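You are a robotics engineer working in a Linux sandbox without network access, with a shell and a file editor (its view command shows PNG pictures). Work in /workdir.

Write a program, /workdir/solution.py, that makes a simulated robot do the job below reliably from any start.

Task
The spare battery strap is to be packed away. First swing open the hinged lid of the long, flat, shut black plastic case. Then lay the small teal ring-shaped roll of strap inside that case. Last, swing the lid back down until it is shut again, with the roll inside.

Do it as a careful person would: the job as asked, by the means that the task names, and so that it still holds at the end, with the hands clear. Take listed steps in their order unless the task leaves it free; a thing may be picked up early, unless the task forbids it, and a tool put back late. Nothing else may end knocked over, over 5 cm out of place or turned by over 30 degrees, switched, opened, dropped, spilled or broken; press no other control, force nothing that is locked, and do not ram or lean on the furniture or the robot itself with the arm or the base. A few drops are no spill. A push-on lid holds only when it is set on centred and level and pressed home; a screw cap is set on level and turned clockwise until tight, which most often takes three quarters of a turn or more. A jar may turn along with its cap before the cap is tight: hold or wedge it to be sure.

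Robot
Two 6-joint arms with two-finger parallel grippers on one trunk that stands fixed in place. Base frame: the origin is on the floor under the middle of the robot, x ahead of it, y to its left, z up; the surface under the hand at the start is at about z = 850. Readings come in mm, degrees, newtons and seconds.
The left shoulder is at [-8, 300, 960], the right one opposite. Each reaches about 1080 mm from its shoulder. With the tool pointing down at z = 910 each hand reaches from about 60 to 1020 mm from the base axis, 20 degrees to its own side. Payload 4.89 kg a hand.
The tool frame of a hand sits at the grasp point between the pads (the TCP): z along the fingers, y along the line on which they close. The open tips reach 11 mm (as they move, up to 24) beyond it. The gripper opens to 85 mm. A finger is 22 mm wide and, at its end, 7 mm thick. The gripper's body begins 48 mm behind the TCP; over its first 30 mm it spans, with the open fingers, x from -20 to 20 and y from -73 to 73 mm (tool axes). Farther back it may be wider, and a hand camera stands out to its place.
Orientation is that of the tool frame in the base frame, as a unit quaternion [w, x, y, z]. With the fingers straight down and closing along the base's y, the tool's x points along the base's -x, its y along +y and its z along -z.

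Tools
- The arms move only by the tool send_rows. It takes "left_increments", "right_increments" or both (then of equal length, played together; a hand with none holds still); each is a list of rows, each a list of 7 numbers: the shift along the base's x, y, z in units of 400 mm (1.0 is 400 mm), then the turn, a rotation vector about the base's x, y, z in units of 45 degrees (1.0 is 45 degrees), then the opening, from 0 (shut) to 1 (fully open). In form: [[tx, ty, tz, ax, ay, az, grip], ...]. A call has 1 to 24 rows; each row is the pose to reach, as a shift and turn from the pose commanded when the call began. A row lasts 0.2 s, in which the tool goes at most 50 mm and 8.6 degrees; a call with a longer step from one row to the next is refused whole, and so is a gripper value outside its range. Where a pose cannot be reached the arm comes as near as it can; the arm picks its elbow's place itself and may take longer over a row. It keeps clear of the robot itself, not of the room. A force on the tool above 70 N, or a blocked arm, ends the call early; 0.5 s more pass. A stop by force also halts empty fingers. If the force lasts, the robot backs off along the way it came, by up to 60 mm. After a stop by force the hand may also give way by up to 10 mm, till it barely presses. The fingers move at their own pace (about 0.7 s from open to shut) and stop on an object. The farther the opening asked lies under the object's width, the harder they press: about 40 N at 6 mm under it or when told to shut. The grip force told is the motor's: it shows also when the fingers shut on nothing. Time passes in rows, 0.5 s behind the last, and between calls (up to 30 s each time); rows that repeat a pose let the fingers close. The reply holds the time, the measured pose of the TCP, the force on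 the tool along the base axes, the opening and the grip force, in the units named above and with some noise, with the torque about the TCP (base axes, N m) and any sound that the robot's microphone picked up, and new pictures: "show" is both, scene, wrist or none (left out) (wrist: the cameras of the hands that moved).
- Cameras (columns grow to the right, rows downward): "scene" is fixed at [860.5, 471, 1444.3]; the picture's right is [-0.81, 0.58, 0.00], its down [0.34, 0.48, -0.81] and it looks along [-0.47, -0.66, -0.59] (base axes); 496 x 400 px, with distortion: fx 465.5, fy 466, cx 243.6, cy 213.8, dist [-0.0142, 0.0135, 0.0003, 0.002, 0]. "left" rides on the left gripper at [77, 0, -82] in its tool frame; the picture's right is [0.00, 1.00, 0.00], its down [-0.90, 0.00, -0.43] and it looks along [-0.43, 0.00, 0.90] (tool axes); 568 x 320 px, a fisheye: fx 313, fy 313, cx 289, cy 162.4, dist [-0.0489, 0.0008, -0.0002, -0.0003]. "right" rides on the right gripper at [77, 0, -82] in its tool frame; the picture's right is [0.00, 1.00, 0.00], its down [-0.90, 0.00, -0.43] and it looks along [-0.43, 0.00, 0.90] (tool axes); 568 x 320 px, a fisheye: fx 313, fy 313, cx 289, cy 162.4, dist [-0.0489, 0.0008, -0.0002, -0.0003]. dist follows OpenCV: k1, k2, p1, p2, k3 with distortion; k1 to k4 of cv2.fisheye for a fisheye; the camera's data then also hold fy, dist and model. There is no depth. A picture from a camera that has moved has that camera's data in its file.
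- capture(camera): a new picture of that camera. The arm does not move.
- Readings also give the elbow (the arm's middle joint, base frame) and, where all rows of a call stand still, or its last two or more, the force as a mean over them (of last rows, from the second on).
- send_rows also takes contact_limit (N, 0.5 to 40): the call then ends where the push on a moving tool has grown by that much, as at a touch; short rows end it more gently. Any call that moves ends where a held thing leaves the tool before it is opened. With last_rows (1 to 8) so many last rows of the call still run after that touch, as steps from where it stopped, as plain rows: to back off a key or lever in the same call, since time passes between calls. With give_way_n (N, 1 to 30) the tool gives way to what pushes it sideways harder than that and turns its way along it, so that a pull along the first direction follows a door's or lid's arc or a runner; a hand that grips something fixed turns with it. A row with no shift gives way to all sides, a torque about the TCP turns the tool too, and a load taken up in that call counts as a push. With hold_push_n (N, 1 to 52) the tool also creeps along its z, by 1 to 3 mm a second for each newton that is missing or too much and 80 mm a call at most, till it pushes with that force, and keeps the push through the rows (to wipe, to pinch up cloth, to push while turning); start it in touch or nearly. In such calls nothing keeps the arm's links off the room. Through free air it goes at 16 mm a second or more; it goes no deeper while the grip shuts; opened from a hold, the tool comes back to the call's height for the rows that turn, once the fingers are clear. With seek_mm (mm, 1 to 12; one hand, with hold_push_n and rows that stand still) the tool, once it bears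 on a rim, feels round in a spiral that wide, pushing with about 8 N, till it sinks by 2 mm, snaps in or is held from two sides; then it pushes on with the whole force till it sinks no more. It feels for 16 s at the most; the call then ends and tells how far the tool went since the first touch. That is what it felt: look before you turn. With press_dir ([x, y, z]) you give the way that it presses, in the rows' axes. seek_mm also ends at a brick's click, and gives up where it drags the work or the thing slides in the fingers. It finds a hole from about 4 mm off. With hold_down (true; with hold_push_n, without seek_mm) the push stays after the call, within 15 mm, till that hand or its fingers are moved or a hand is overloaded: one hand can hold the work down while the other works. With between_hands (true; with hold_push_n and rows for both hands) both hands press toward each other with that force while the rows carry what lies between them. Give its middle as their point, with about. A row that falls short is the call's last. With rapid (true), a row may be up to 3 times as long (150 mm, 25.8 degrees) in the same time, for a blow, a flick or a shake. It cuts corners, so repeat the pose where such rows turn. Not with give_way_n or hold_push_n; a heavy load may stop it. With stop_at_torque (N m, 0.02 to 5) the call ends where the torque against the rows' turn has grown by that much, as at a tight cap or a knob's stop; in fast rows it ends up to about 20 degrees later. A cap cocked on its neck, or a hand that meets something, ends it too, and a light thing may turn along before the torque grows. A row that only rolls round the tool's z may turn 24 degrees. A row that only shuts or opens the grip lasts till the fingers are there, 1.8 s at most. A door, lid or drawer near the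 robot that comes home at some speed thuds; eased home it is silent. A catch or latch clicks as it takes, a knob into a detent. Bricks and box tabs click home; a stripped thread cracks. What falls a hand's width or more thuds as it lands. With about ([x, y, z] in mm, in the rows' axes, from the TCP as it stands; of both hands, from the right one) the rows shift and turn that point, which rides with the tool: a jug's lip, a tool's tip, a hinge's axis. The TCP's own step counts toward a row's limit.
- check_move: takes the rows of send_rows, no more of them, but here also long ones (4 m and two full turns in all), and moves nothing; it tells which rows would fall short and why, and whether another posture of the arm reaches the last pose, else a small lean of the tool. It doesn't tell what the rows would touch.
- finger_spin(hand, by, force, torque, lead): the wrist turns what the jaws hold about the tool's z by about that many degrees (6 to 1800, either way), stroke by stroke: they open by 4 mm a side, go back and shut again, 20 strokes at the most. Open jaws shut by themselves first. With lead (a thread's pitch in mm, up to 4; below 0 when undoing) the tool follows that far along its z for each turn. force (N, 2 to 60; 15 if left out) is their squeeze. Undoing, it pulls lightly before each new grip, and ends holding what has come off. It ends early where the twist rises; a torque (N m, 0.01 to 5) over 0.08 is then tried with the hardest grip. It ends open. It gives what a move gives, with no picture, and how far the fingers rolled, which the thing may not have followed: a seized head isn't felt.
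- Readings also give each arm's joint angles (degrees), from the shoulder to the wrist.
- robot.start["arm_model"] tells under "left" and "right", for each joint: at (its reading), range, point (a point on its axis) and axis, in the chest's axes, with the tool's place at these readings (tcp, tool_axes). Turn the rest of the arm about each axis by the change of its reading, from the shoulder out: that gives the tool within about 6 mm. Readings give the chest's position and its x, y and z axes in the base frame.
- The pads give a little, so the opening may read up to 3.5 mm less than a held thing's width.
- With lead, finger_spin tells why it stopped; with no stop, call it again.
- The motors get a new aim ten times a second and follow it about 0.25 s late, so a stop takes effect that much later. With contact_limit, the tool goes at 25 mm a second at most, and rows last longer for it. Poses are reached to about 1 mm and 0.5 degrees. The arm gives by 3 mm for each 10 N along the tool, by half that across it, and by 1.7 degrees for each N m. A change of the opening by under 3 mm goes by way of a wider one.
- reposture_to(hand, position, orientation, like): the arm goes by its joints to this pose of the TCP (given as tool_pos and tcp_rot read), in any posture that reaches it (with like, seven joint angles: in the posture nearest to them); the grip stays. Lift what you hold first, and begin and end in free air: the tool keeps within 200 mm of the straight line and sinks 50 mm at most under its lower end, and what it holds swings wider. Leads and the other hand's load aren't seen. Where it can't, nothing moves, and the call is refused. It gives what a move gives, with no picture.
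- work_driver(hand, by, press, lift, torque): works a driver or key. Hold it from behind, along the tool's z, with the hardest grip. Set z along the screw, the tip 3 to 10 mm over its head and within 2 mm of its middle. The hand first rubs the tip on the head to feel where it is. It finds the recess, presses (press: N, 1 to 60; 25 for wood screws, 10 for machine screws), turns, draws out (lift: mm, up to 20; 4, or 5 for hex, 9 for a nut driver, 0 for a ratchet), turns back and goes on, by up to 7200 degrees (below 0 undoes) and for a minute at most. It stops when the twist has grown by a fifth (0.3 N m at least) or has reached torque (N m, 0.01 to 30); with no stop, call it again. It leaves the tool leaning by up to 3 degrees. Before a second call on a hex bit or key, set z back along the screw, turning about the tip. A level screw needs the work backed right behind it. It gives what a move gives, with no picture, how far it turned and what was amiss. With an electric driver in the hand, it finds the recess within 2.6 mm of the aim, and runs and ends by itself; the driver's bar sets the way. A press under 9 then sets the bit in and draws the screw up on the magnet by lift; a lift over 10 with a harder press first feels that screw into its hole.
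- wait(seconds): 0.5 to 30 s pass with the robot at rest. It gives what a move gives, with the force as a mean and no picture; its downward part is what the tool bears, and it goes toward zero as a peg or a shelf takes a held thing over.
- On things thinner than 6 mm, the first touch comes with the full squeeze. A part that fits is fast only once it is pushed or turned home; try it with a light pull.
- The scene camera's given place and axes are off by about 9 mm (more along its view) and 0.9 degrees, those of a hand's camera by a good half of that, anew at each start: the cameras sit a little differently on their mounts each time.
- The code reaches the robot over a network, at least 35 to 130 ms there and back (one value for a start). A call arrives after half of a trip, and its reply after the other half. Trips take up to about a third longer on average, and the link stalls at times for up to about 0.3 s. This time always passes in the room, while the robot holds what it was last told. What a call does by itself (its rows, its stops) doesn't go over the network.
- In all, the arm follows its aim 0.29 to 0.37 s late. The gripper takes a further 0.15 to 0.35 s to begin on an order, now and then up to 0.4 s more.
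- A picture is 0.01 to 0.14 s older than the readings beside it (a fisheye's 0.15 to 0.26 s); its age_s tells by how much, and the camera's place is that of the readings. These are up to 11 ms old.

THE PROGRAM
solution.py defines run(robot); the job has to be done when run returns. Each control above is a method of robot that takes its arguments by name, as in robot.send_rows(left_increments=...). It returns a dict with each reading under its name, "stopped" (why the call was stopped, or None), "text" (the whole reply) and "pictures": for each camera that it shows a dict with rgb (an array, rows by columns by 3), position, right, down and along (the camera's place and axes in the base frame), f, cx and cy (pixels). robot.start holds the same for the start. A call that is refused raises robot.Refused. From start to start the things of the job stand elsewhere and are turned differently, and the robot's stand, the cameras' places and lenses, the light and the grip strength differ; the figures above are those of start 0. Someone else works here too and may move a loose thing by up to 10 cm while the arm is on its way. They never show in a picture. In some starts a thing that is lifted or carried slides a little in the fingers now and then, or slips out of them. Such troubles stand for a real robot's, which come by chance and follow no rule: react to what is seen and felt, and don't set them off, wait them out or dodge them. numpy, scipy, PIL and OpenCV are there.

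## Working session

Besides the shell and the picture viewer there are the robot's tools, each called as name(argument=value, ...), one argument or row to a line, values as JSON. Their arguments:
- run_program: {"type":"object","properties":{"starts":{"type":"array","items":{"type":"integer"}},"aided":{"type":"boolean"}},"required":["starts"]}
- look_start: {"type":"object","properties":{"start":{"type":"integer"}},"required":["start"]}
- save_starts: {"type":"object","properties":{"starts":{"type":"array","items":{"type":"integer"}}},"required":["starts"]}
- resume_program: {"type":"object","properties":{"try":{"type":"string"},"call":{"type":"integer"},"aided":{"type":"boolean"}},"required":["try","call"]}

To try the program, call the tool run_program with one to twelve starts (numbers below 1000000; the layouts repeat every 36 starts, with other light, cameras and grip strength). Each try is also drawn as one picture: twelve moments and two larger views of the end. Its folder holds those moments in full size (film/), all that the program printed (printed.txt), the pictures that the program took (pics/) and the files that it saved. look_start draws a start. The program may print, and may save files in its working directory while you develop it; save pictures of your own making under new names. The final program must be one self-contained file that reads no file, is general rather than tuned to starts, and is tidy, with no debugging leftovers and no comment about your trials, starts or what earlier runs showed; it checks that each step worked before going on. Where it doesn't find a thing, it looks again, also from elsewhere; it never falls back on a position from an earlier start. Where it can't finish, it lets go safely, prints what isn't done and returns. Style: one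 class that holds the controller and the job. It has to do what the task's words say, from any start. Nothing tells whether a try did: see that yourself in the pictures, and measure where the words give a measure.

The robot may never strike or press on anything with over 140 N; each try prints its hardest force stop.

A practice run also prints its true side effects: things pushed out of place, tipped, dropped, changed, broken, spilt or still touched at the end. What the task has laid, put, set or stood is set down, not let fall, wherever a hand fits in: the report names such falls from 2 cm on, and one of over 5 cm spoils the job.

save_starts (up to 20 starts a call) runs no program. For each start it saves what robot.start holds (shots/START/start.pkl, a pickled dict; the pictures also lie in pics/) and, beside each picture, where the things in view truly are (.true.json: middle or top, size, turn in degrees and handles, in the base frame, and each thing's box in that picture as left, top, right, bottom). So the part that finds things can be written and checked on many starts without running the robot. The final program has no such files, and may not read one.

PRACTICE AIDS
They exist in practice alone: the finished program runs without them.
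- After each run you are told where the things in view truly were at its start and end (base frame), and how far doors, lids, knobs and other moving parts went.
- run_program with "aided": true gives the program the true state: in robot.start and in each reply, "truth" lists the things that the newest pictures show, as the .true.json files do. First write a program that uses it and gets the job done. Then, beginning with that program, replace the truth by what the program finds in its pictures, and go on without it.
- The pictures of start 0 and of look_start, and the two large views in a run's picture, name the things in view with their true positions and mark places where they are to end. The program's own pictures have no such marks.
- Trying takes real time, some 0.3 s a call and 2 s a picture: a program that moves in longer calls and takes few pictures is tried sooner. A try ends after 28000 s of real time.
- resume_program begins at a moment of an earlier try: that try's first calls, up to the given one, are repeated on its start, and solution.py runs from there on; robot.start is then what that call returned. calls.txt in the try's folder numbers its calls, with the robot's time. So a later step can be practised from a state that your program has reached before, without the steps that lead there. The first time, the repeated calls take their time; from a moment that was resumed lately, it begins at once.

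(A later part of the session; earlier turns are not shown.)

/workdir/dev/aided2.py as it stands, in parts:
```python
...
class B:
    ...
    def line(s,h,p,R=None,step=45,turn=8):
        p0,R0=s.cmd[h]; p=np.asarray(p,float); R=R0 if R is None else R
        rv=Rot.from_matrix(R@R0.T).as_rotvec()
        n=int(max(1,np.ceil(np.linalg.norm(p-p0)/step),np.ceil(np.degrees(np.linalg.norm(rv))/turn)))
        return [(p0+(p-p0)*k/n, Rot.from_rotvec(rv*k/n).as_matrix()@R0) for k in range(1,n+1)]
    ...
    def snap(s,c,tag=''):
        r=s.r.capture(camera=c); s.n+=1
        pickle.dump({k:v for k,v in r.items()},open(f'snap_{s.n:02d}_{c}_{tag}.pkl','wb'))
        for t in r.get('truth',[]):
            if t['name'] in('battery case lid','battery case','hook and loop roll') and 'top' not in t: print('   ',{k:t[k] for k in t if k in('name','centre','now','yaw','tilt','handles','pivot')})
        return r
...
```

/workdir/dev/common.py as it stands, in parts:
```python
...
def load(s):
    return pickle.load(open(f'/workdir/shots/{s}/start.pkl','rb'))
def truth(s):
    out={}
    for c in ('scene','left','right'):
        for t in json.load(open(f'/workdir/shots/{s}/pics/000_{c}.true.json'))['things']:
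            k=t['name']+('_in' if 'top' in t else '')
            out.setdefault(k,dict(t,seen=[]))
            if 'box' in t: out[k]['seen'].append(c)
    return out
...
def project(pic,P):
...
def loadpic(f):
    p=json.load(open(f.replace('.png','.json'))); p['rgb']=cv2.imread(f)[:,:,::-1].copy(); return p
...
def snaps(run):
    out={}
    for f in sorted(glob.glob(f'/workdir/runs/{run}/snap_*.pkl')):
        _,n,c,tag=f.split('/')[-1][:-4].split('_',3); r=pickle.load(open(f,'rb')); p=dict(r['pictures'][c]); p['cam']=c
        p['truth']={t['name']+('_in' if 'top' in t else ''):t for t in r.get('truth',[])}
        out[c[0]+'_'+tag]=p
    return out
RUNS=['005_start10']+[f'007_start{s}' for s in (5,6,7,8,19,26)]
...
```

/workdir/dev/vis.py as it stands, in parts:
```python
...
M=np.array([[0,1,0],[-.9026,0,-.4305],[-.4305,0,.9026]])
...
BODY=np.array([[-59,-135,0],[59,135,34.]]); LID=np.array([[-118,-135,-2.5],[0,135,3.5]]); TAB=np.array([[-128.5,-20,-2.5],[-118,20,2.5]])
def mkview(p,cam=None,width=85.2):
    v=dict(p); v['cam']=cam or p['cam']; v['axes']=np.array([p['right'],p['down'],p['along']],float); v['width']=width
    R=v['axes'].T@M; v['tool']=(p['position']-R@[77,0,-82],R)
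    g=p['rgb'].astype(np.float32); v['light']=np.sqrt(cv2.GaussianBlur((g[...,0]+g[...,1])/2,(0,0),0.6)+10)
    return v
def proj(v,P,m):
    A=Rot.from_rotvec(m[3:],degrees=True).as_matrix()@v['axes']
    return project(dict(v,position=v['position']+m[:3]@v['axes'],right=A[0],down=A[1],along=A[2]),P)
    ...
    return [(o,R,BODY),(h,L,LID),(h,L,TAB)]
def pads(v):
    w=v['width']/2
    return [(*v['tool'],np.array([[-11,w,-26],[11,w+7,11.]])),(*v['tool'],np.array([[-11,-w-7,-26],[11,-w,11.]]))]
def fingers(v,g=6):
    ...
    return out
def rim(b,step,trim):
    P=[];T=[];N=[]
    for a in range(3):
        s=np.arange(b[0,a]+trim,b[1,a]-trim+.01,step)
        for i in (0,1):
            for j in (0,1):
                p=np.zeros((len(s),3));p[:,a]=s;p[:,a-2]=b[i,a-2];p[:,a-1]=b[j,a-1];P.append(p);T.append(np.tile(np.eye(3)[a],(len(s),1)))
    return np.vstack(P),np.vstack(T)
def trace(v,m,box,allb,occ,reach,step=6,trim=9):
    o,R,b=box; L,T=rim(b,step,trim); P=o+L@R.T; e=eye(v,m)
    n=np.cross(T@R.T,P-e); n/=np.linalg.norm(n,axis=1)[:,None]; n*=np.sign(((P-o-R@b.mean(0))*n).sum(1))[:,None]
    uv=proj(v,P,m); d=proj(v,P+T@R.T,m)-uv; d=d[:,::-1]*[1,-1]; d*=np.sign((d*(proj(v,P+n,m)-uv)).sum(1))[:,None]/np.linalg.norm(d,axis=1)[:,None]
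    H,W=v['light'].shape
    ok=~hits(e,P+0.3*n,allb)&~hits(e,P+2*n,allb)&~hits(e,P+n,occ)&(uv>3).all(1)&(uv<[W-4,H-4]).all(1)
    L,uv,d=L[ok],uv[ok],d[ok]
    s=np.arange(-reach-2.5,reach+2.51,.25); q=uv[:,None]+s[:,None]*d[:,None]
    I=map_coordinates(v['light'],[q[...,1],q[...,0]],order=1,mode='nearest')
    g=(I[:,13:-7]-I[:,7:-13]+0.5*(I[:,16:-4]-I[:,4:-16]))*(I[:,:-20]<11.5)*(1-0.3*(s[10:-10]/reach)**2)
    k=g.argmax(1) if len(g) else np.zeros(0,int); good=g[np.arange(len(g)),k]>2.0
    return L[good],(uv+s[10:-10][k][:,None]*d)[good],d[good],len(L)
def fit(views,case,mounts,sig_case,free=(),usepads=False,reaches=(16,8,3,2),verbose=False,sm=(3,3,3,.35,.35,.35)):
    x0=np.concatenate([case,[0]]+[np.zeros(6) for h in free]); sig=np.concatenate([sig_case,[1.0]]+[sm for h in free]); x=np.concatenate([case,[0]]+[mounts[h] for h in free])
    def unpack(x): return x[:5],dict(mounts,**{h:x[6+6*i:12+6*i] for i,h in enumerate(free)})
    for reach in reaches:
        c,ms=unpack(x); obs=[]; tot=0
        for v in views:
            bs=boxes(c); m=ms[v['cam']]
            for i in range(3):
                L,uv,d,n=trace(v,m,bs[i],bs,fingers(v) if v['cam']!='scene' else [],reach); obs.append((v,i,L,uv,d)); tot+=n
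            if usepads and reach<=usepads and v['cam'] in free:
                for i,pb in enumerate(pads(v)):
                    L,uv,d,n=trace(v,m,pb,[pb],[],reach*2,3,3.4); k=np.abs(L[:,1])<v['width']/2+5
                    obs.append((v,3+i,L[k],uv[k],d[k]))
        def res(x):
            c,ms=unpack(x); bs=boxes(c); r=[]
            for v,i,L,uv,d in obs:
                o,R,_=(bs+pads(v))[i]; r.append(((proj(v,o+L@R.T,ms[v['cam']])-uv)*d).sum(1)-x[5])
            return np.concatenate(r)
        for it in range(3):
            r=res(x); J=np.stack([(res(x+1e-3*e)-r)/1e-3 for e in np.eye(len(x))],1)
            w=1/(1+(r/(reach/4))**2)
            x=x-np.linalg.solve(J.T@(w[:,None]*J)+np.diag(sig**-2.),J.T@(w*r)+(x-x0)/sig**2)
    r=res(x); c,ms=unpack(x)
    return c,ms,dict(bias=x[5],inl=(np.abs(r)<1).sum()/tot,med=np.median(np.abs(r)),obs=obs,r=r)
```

View /workdir/dev/v.png

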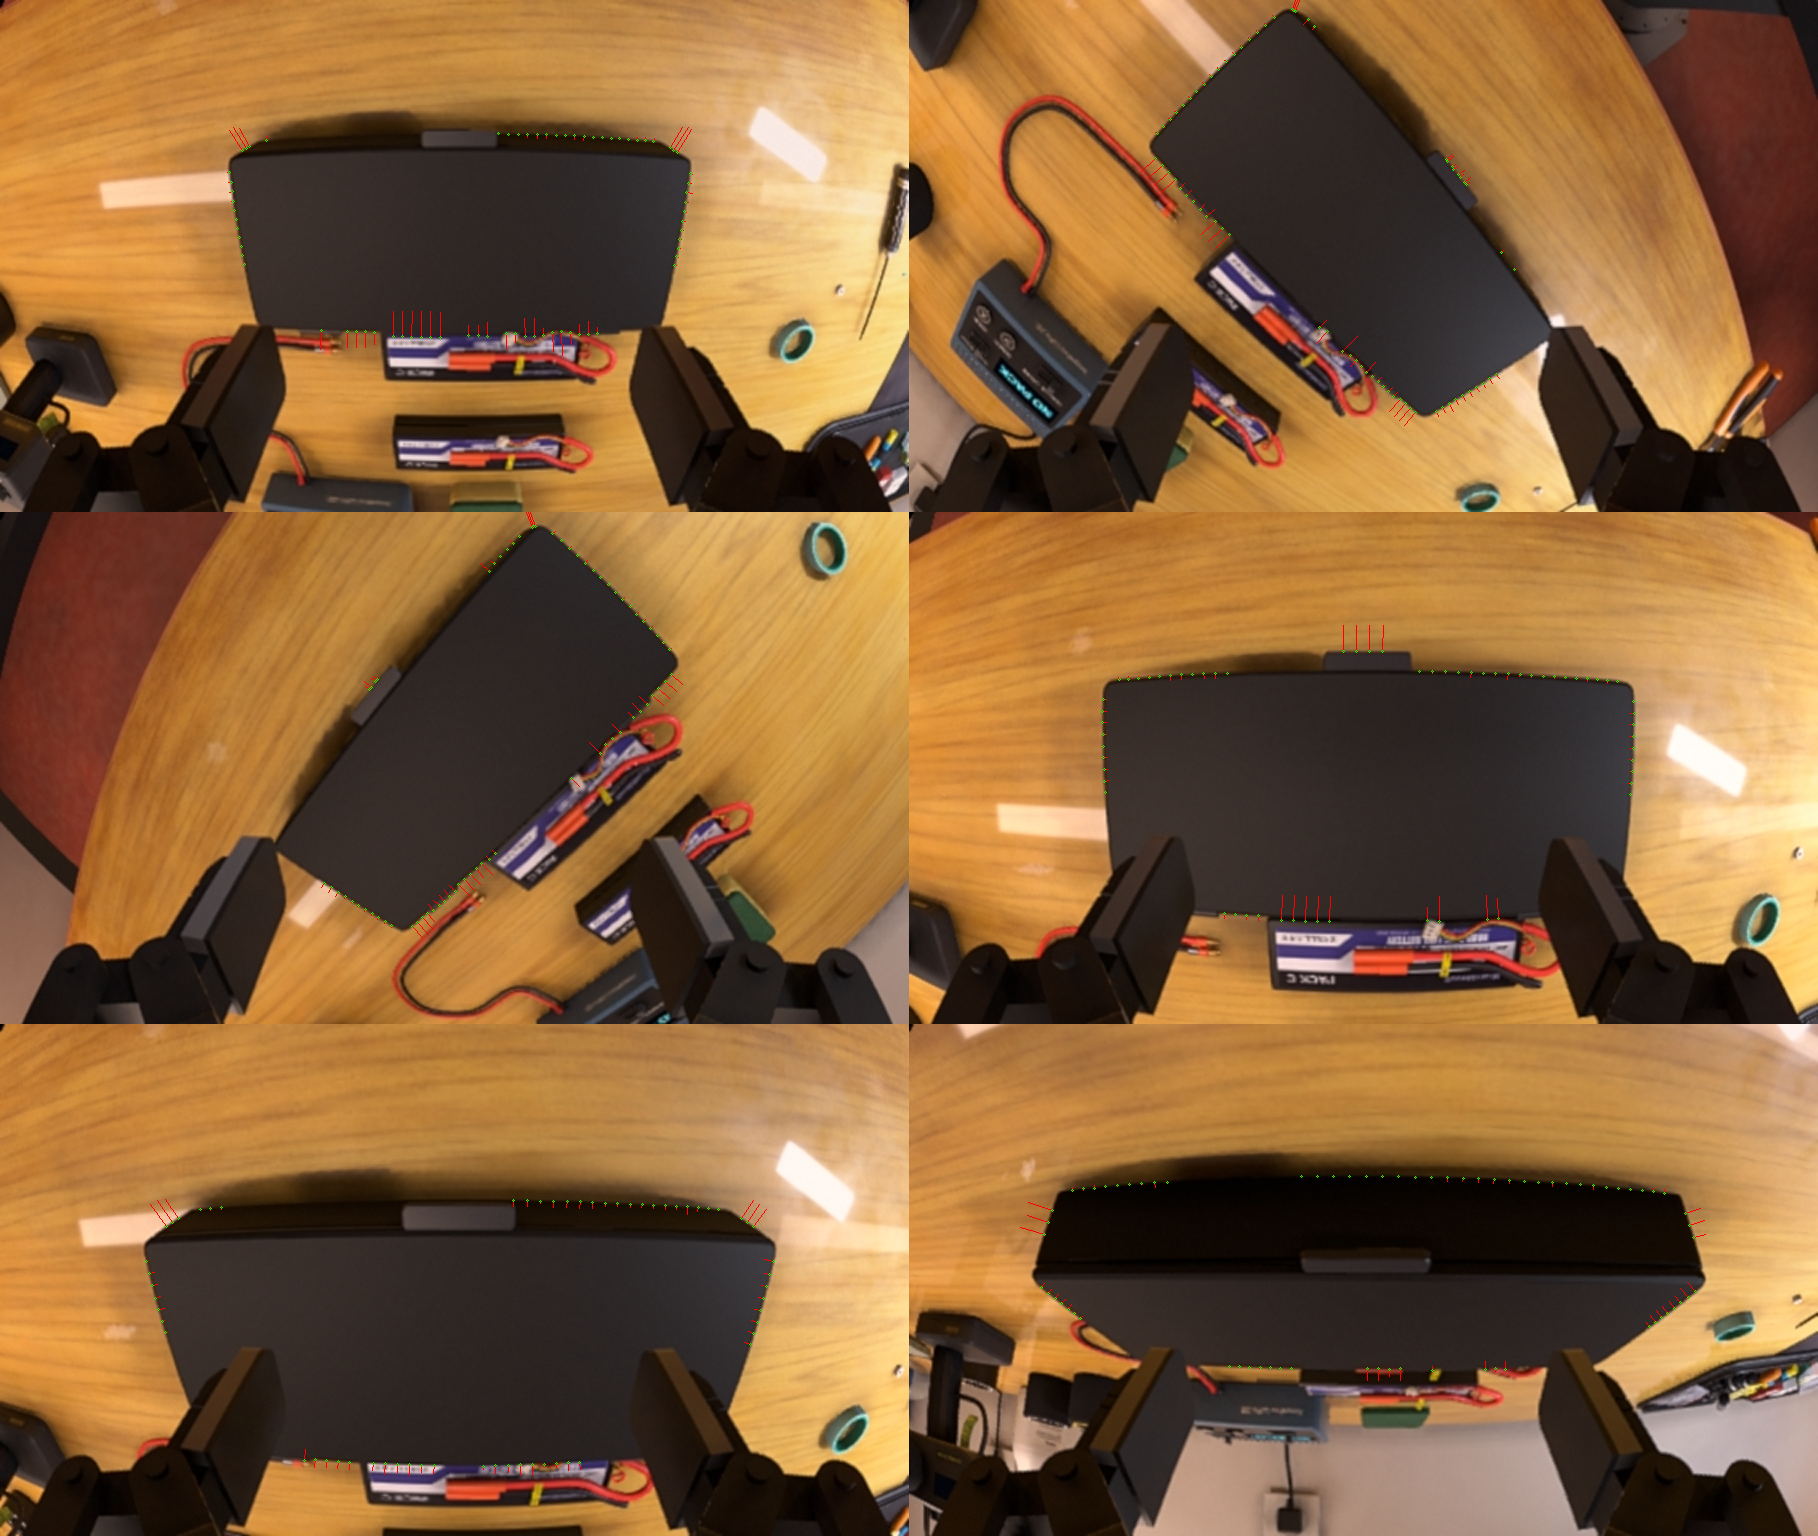

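```bash
cd /workdir/dev; python3 - <<'E'
s=open('vis.py').read()
s=s.replace("good=g[np.arange(len(g)),k]>2.0","good=(g[np.arange(len(g)),k]>0.9)&(k>0)&(k<g.shape[1]-1)")
s=s.replace("def rim(b,step,trim):","def rim(b,step,trim,axes):").replace("    for a in range(3):\n        s=np.arange(b[0,a]","    for a in axes:\n        s=np.arange(b[0,a]")
s=s.replace("reach,step=6,trim=9):","reach,step=6,trim=9,axes=(0,1)):").replace("rim(b,step,trim);","rim(b,step,trim,axes);").replace("reach*2,3,3.4)","reach*2,3,3.4,(0,1,2))")
s=s.replace("def pads(v):\n    w=v['width']/2\n    return [(*v['tool'],np.array([[-11,w,-26],[11,w+7,11.]])),(*v['tool'],np.array([[-11,-w-7,-26],[11,-w,11.]]))]","PAD=np.array([[-11,0,-26],[11,7,11.]])\ndef pads(v):\n    w=v['width']/2\n    return [(*v['tool'],np.sort((PAD+[0,w,0])*[1,s,1],axis=0)) for s in (1,-1)]")
open('vis.py','w').write(s)
E
cat > t3.py <<'E'
from vis import *
import vis
from collections import defaultdict
np.set_printoptions(precision=2,suppress=True,linewidth=200)
Z={h:np.zeros(6) for h in ('left','right','scene')}
D=[]
for run in RUNS:
    S=snaps(run); V={k:mkview(p) for k,p in S.items()}
    c0=np.array([*S['r_v1']['truth']['battery case_in']['top'][:2],850,0,0]); D.append((V,c0))
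vs=['r_v1','r_v2','r_v3','r_v4','r_v5','r_v6','r_park','l_l1','l_l2','l_park']
def cost(show=False):
    tot=0; E=[]
    for V,c0 in D:
        c,ms,i=fit([V[k] for k in vs],c0,Z,[30,30,10,10,.01],['right','left'],0,reaches=(16,6,2))
        tot+=np.log1p((i['r']/.4)**2).mean(); E.append([*(c-c0),i['bias'],i['inl'],i['med']])
    if show: print(np.array(E))
    return tot
best=cost(True)
P=[(LID,0,0),(LID,1,0),(LID,1,2),(LID,0,2),(TAB,0,0),(BODY,0,0),(BODY,0,2),(LID,None,1),(BODY,None,1)]
def ch(p,d):
    if p[1] is None: p[0][:,1]+=[-d,d]
    else: p[0][p[1],p[2]]+=d
for step in (.5,.5,.25):
    for p in P:
        for d in (step,-step):
            ch(p,d); c=cost()
            if c<best: best=c; break
            ch(p,-d)
    print(best,LID.tolist(),TAB.tolist(),BODY.tolist())
cost(True)
E
python3 t3.py
```

```text
[[ 1.36 -0.44  0.12 -0.18  0.   -0.29  0.79  0.26]
 [ 1.44  0.04  0.55 -0.12  0.    0.04  0.82  0.25]
 [ 1.01 -0.6   0.36 -0.14  0.   -0.04  0.82  0.24]
 [ 0.64 -0.26  0.46 -0.08 -0.    0.16  0.85  0.23]
 [ 0.05 -0.72  0.61 -0.02  0.    0.09  0.84  0.22]
 [ 0.46 -0.14  0.48 -0.05 -0.   -0.06  0.81  0.25]
 [ 0.44  0.12  0.67 -0.06 -0.    0.3   0.84  0.21]]
4.500703755292751 [[-117.5, -134.5, -2.0], [-0.5, 134.5, 3.0]] [[-128.0, -20.0, -2.5], [-118.0, 20.0, 2.5]] [[-59.0, -135.5, 0.0], [59.0, 135.5, 34.0]]
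4.370320832938534 [[-117.5, -134.5, -2.0], [-1.0, 134.5, 3.5]] [[-127.5, -20.0, -2.5], [-118.0, 20.0, 2.5]] [[-59.0, -135.5, 0.5], [59.0, 135.5, 34.0]]
4.199341701783875 [[-117.75, -134.5, -1.75], [-1.25, 134.5, 3.25]] [[-127.25, -20.0, -2.5], [-118.0, 20.0, 2.5]] [[-59.0, -135.25, 0.75], [59.0, 135.25, 34.0]]
[[ 1.64 -0.51 -0.07 -0.28 -0.   -0.59  0.78  0.25]
 [ 1.66  0.01  0.37 -0.16 -0.   -0.35  0.81  0.21]
 [ 1.22 -0.8   0.29 -0.16 -0.   -0.39  0.81  0.24]
 [ 0.99 -0.3   0.4  -0.11 -0.   -0.32  0.85  0.24]
 [ 0.21 -0.88  0.46 -0.04 -0.   -0.27  0.84  0.2 ]
 [ 0.66 -0.38  0.38 -0.08 -0.   -0.36  0.81  0.2 ]
 [ 0.77  0.12  0.69 -0.1  -0.   -0.18  0.85  0.23]]
```

```bash
cd /workdir/dev; sed -i 's/^BODY=.*/BODY=np.array([[-59,-135,0.5],[59,135,34.]]); LID=np.array([[-117.5,-134.5,-2],[-0.5,134.5,3.3]]); TAB=np.array([[-127.5,-20,-2.5],[-117.5,20,2.5]])/' vis.py
cat > t4.py <<'E'
from vis import *
np.set_printoptions(precision=2,suppress=True,linewidth=200)
Z={h:np.zeros(6) for h in ('left','right','scene')}
def tcp_err(m):
    q=M@(np.array([0,0,17.])-[77,0,-82]); return M.T@(Rot.from_rotvec(m[3:],degrees=True).as_matrix()@(q-m[:3])-q)
D=[]
vs=['r_0','l_0','r_v1','r_v2','r_v3','r_v4','r_v5','r_v6','r_park','l_l1','l_l2','l_park']
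for run in RUNS:
    S=snaps(run); V={k:mkview(p) for k,p in S.items()}; st=load(int(run.split('start')[1]))
    V['r_0']=mkview(st['pictures']['right'],'right'); V['l_0']=mkview(st['pictures']['left'],'left')
    c0=np.array([*S['r_v1']['truth']['battery case_in']['top'][:2],850,0,0])
    c,ms,i=fit([V[k] for k in vs],c0,Z,[.05,.05,.01,.01,.01],['right','left'],0); D.append((V,c0,ms))
pickle.dump({r:d[2] for r,d in zip(RUNS,D)},open('ref_mounts.pkl','wb'))
# pad residual by edge
from collections import defaultdict
for V,c0,ms in D:
  for h in 'rl':
    acc=defaultdict(list)
    for k in vs:
        if k[0]!=h: continue
        v=V[k]; m=ms[v['cam']]
        for s,pb in zip('+-',pads(v)):
            L,uv,d,n=trace(v,m,pb,[pb],[],9,3,3.4,(0,1,2)); P=pb[0]+L@pb[1].T
            r=-((proj(v,P,m)-uv)*d).sum(1)*np.linalg.norm(P-v['position'],axis=1)/313
            for l,e in zip(L,r): acc[s+('far' if l[0]==-11 else 'tipnear' if l[0]==11 and l[2]==11 else 'tip' if l[2]==11 else 'other')].append(e)
    print(h,{k:round(float(np.median(a)),1) for k,a in sorted(acc.items()) if 'other' not in k})
for name,vs,pd,sz in (('0,2,3,6',['r_0','r_v2','r_v3','r_v6'],0,10),('0,2,3,6 z',['r_0','r_v2','r_v3','r_v6'],0,1),('0,1,2,3,6',['r_0','r_v1','r_v2','r_v3','r_v6'],0,10),('0,2,3,4,6',['r_0','r_v4','r_v2','r_v3','r_v6'],0,10),('0,2,4,6',['r_0','r_v4','r_v2','r_v6'],0,10),('0,1,6 pad',['r_0','r_v1','r_v6'],16,10),('0,2,3,4,6 pad',['r_0','r_v4','r_v2','r_v3','r_v6'],8,10)):
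    E=[]
    for V,c0,ref in D:
        c,ms,i=fit([V[k] for k in vs],c0+[3,-3,0,1,0],Z,[30,30,sz,10,.01],['right'],pd,sm=(4,4,4,.35,.35,.35)); E.append([*(c-c0)[:4],i['inl']])
    print(name,np.mean(E,0),np.std(E,0))
for name,vs,pd in (('l0',['l_0'],0),('l0 park',['l_0','l_park'],0),('l0 l1',['l_0','l_l1'],0),('l0 pad',['l_0','l_park'],16)):
    E=[]
    for V,c0,ref in D:
        c,ms,i=fit([V[k] for k in vs],c0,Z,[.01]*5,['left'],pd,sm=(4,4,4,.35,.35,.35)); E.append([*(tcp_err(ms['left'])-tcp_err(ref['left'])),i['inl']])
    print(name,np.mean(E,0),np.std(E,0))
E
python3 t4.py
```

```text
r {'+far': 0.8, '+tip': -1.3, '-far': 1.0, '-tip': -1.1, '-tipnear': -2.6}
l {'+far': -1.1, '+tip': -0.9, '+tipnear': -2.0, '-far': 0.8, '-tip': 0.9, '-tipnear': -1.8}
r {'+far': 0.4, '+tip': -0.2, '+tipnear': -1.7, '-far': -0.5, '-tip': -1.2, '-tipnear': -3.1}
l {'+far': -0.7, '+tip': -0.4, '+tipnear': -1.8, '-far': 0.4, '-tip': 0.5, '-tipnear': -1.7}
r {'+far': -0.2, '+tip': -0.9, '+tipnear': -3.2, '-far': -0.3, '-tip': -0.7, '-tipnear': -3.0}
l {'+far': -0.7, '+tip': -0.5, '+tipnear': -1.9, '-far': 0.4, '-tip': 0.6, '-tipnear': -1.6}
r {'+far': 0.3, '+tip': 0.1, '+tipnear': -2.6, '-far': -0.6, '-tip': -0.8, '-tipnear': -2.8}
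l {'+far': 0.0, '+tip': -0.1, '+tipnear': -2.3, '-far': 0.0, '-tip': 0.0, '-tipnear': -2.0}
r {'+far': -0.4, '+tip': -1.1, '+tipnear': -0.8, '-far': -0.1, '-tip': -0.9, '-tipnear': -3.3}
l {'+far': -0.2, '+tip': -0.6, '+tipnear': -2.8, '-far': 0.3, '-tip': -0.2, '-tipnear': -2.7}
r {'+far': -0.4, '+tip': -0.6, '+tipnear': -2.8, '-far': 0.3, '-tip': 0.0, '-tipnear': -2.4}
l {'+far': -0.3, '+tip': -0.3, '+tipnear': -2.3, '-far': 0.7, '-tip': 0.7, '-tipnear': -2.2}
r {'+far': -0.1, '+tip': -0.3, '+tipnear': -1.7, '-far': -0.3, '-tip': -0.6, '-tipnear': -2.6}
l {'+far': -1.0, '+tip': -0.9, '+tipnear': -0.8, '-far': -0.3, '-tip': -0.3, '-tipnear': -1.7}
0,2,3,6 [ 0.87 -0.28  2.2   0.02  0.83] [0.58 0.47 6.79 0.11 0.05]
0,2,3,6 z [ 0.88 -0.29 -0.46 -0.02  0.85] [0.61 0.47 0.51 0.07 0.02]
0,1,2,3,6 [ 0.8  -0.29  2.81  0.02  0.83] [0.54 0.44 7.1  0.09 0.05]
0,2,3,4,6 [ 0.81 -0.32  0.7  -0.06  0.83] [0.59 0.43 0.2  0.07 0.02]
0,2,4,6 [ 0.66 -0.42  2.24 -0.08  0.8 ] [0.96 1.47 4.32 0.22 0.06]
0,1,6 pad [-0.01 -0.14 -0.58  0.03  1.14] [0.45 0.58 0.83 0.05 0.03]
0,2,3,4,6 pad [ 0.2  -0.4  -0.03  0.04  1.04] [0.51 0.48 0.19 0.07 0.04]
l0 [ 0.59  0.54 -1.41  0.93] [2.16 3.01 4.05 0.06]
l0 park [-0.09  0.17 -0.79  0.9 ] [1.08 1.6  2.12 0.08]
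l0 l1 [-0.27 -0.4  -1.82  0.85] [0.48 0.27 1.77 0.03]
l0 pad [-0.01  0.52  0.01  1.22] [0.57 0.3  0.69 0.09]
```

```bash
cd /workdir/dev; cat > t5.py <<'E'
from vis import *
p=loadpic('/workdir/runs/003_start2/pics/011_scene.png'); r=mkview(loadpic('/workdir/runs/003_start2/pics/010_right.png'),'right')
p2=loadpic('/workdir/runs/004_start2/pics/007_left.png'); r2=mkview(loadpic('/workdir/runs/004_start2/pics/009_right.png'),'right')
o=[]
for p,r in ((p,r),(p2,r2)):
    t,R=r['tool']; X,Zz=np.meshgrid(np.arange(-100,150,.4),np.arange(-300,40,.4))
    uv=project(p,t+np.stack([X,0*X,Zz],-1)@R.T).astype(np.float32); im=cv2.remap((255*(p['rgb']/255.)**.6).astype(np.uint8),uv[...,0],uv[...,1],cv2.INTER_CUBIC)
    for x in range(-100,150,20): cv2.line(im,(int((x+100)/.4),0),(int((x+100)/.4),900),(0,160,0)); cv2.putText(im,str(x),(int((x+100)/.4),12),0,.4,(255,255,0))
    for z in range(-300,40,20): cv2.line(im,(0,int((z+300)/.4)),(900,int((z+300)/.4)),(0,160,0)); cv2.putText(im,str(z),(0,int((z+300)/.4)),0,.4,(255,255,0))
    o.append(im)
cv2.imwrite('v.png',np.hstack(o)[:,:,::-1])
T=[]
for s in range(36):
    d=load(s); c=truth(s)['hook and loop roll']['centre']
    for cam in ('left','scene'):
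        p=d['pictures'][cam]; u=project(p,c); im=cv2.getRectSubPix(p['rgb'],(44,44),tuple(u))
        R,G,B=np.moveaxis(cv2.GaussianBlur(im.astype(np.float32),(0,0),.7),-1,0); m=(G-R>0.04*(G+R)+4)&(B>0.55*G)&(B<1.15*G)
        T.append(cv2.resize(np.hstack([im,np.repeat(m[...,None],3,2).astype(np.uint8)*255]),None,fx=2,fy=2,interpolation=cv2.INTER_NEAREST))
cv2.imwrite('v2.png',np.vstack([np.hstack(T[i:i+8]) for i in range(0,72,8)])[:,:,::-1])
E
python3 t5.py
```

```text
(no output)
```

View /workdir/dev/v.png

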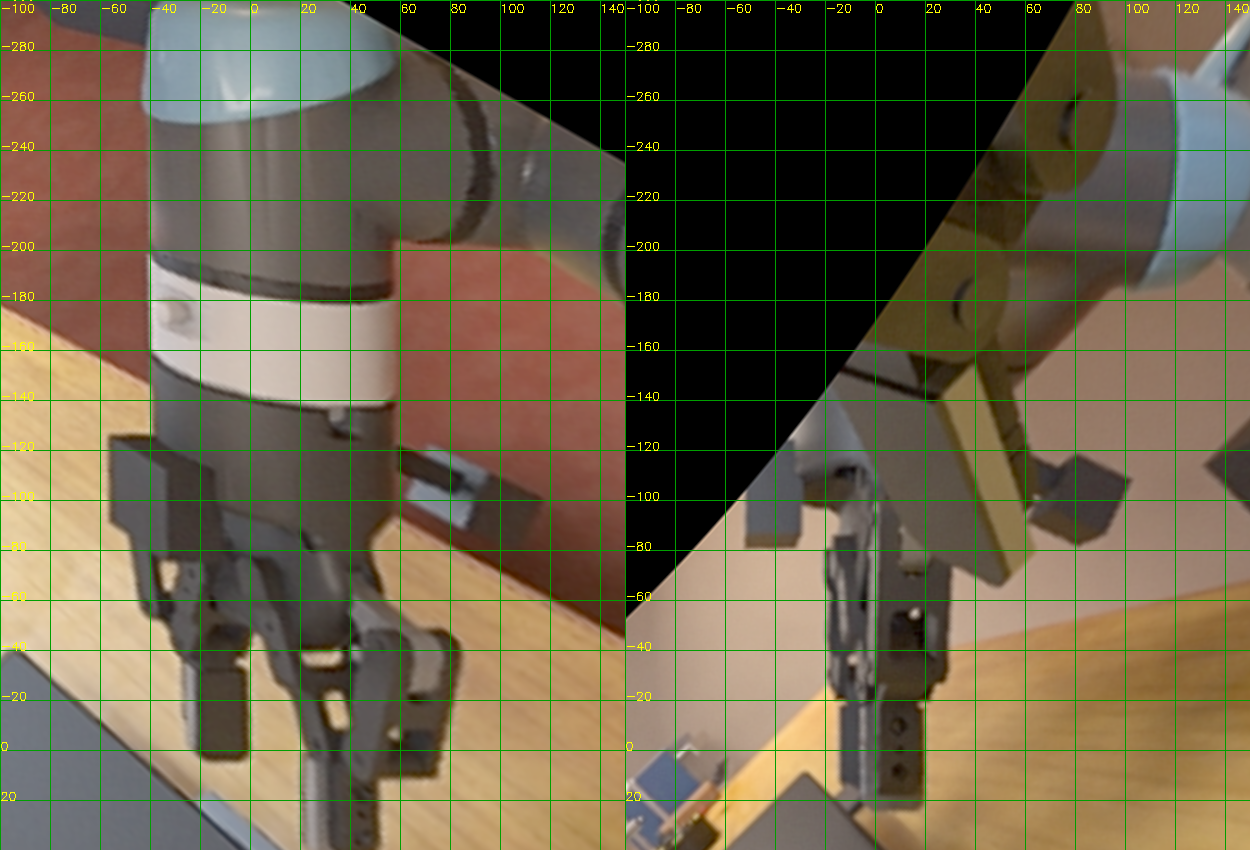

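View /workdir/dev/v2.png

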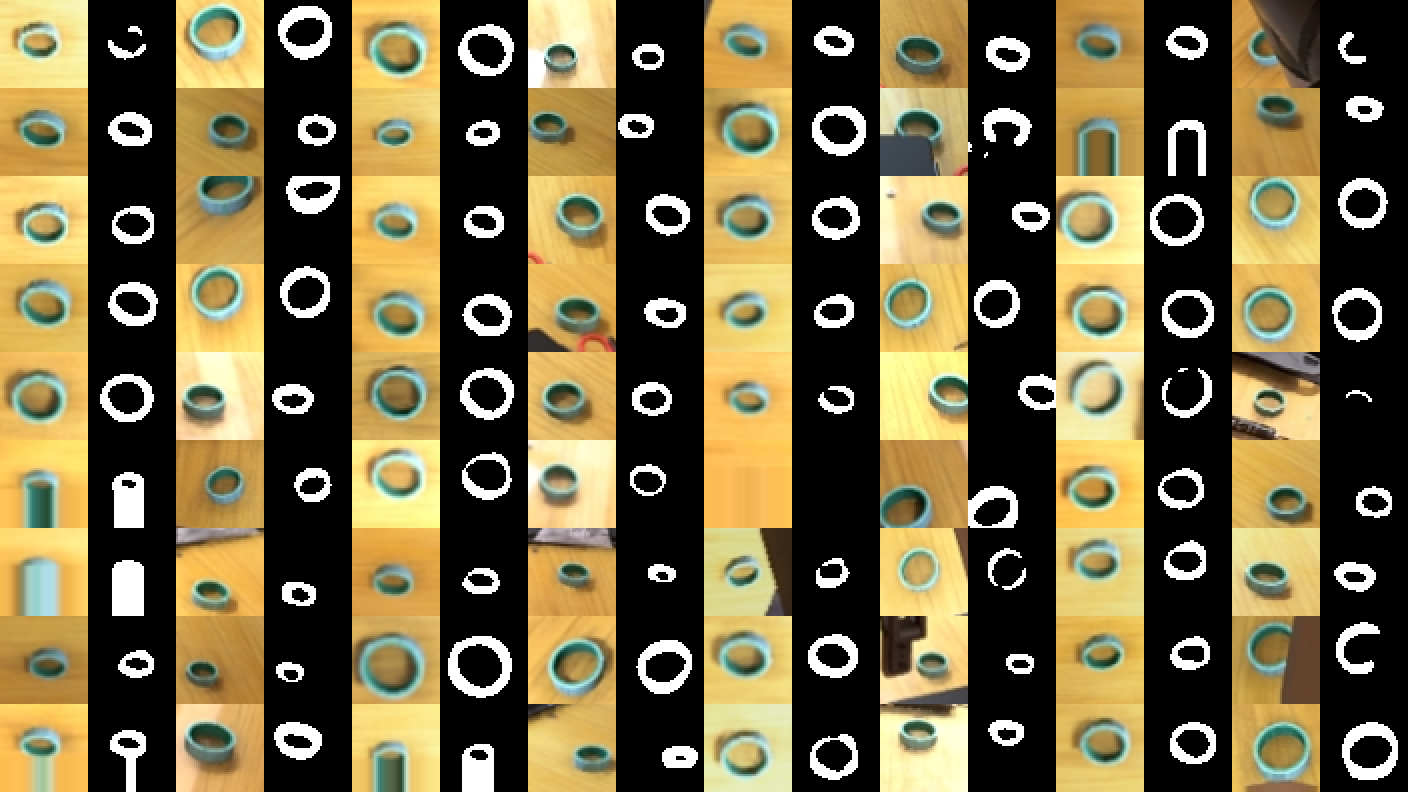

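```bash
cd /workdir && ls && ls dev && ls runs && cat dev/base.py
```

```text
dev
pics
runs
shots
solution.py
start0
aided1.py
aided2.py
base.py
common.py
m_left.png
m_right.png
m_scene.png
mont.py
ref_mounts.pkl
short.py
t1.py
t2.py
t3.py
t4.py
t5.py
v.png
v2.png
vis.py
003_start2
004_start2
005_start10
006_start10
007_start19
007_start26
007_start5
007_start6
007_start7
007_start8
008_start26
import numpy as np, cv2, pickle
from scipy.spatial.transform import Rotation as Rot
DOWN = np.diag([-1.0, 1.0, -1.0])
def rot(axis, deg): return Rot.from_rotvec(np.radians(deg)*np.asarray(axis,float)).as_matrix()
class B:
    def __init__(s, robot):
        s.r=robot; s.last=robot.start; s.cmd={}; s.grip={'left':1.0,'right':1.0}; s.n=0
        for h in ('left','right'): s.cmd[h]=s.pose(h)
    def pose(s,h):
        w,x,y,z=s.last[h+'_tcp_rot']
        return np.array(s.last[h+'_tool_pos'],float), Rot.from_quat([x,y,z,w]).as_matrix()
    def rows(s,h,poses,grip):
        p0,R0=s.cmd[h]
        return [[*((p-p0)/400).tolist(), *(np.degrees(Rot.from_matrix(R@R0.T).as_rotvec())/45).tolist(), float(grip)] for p,R in poses]
    def play(s,h,poses,grip=None,**kw):
        if grip is not None: s.grip[h]=grip
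        for i in range(0,len(poses),24):
            part=poses[i:i+24]
            s.last=s.r.send_rows(**{h+'_increments':s.rows(h,part,s.grip[h])},**kw)
            if s.last['stopped']:
                print('STOP',s.last['stopped']); s.cmd[h]=s.pose(h); return False
            s.cmd[h]=part[-1]
        return True
    def line(s,h,p,R=None,step=45,turn=8):
        p0,R0=s.cmd[h]; p=np.asarray(p,float); R=R0 if R is None else R
        rv=Rot.from_matrix(R@R0.T).as_rotvec()
        n=int(max(1,np.ceil(np.linalg.norm(p-p0)/step),np.ceil(np.degrees(np.linalg.norm(rv))/turn)))
        return [(p0+(p-p0)*k/n, Rot.from_rotvec(rv*k/n).as_matrix()@R0) for k in range(1,n+1)]
    def move(s,h,p,R=None,grip=None,step=45,hold=0,**kw):
        L=s.line(h,p,R,step)
        return s.play(h,L+[L[-1]]*hold,grip,**kw)
    def say(s,h,tag=''):
        l=s.last; p,R=s.pose(h)
        print(tag,'t',l['clock'],'pos',p,'err',np.round(p-s.cmd[h][0],1),'aerr',np.round(np.degrees(Rot.from_matrix(R@s.cmd[h][1].T).as_rotvec()),1),'F',l[h+'_wrist_force'],'T',l[h+'_wrist_torque'],'w',l[h+'_grip_width'],'gf',l[h+'_grasp_force'],[(k,v) for k,v in l.items() if 'sound' in k or 'heard' in k])
    def snap(s,c,tag=''):
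        r=s.r.capture(camera=c); s.n+=1
        pickle.dump({k:v for k,v in r.items()},open(f'snap_{s.n:02d}_{c}_{tag}.pkl','wb'))
        for t in r.get('truth',[]):
            if t['name'] in('battery case lid','battery case','hook and loop roll') and 'top' not in t: print('   ',{k:t[k] for k in t if k in('name','centre','now','yaw','tilt','handles','pivot')})
        return r
    def true(s,name,r=None):
        for t in (r or s.r.start)['truth']:
            if t['name']==name and 'top' not in t: return t
```

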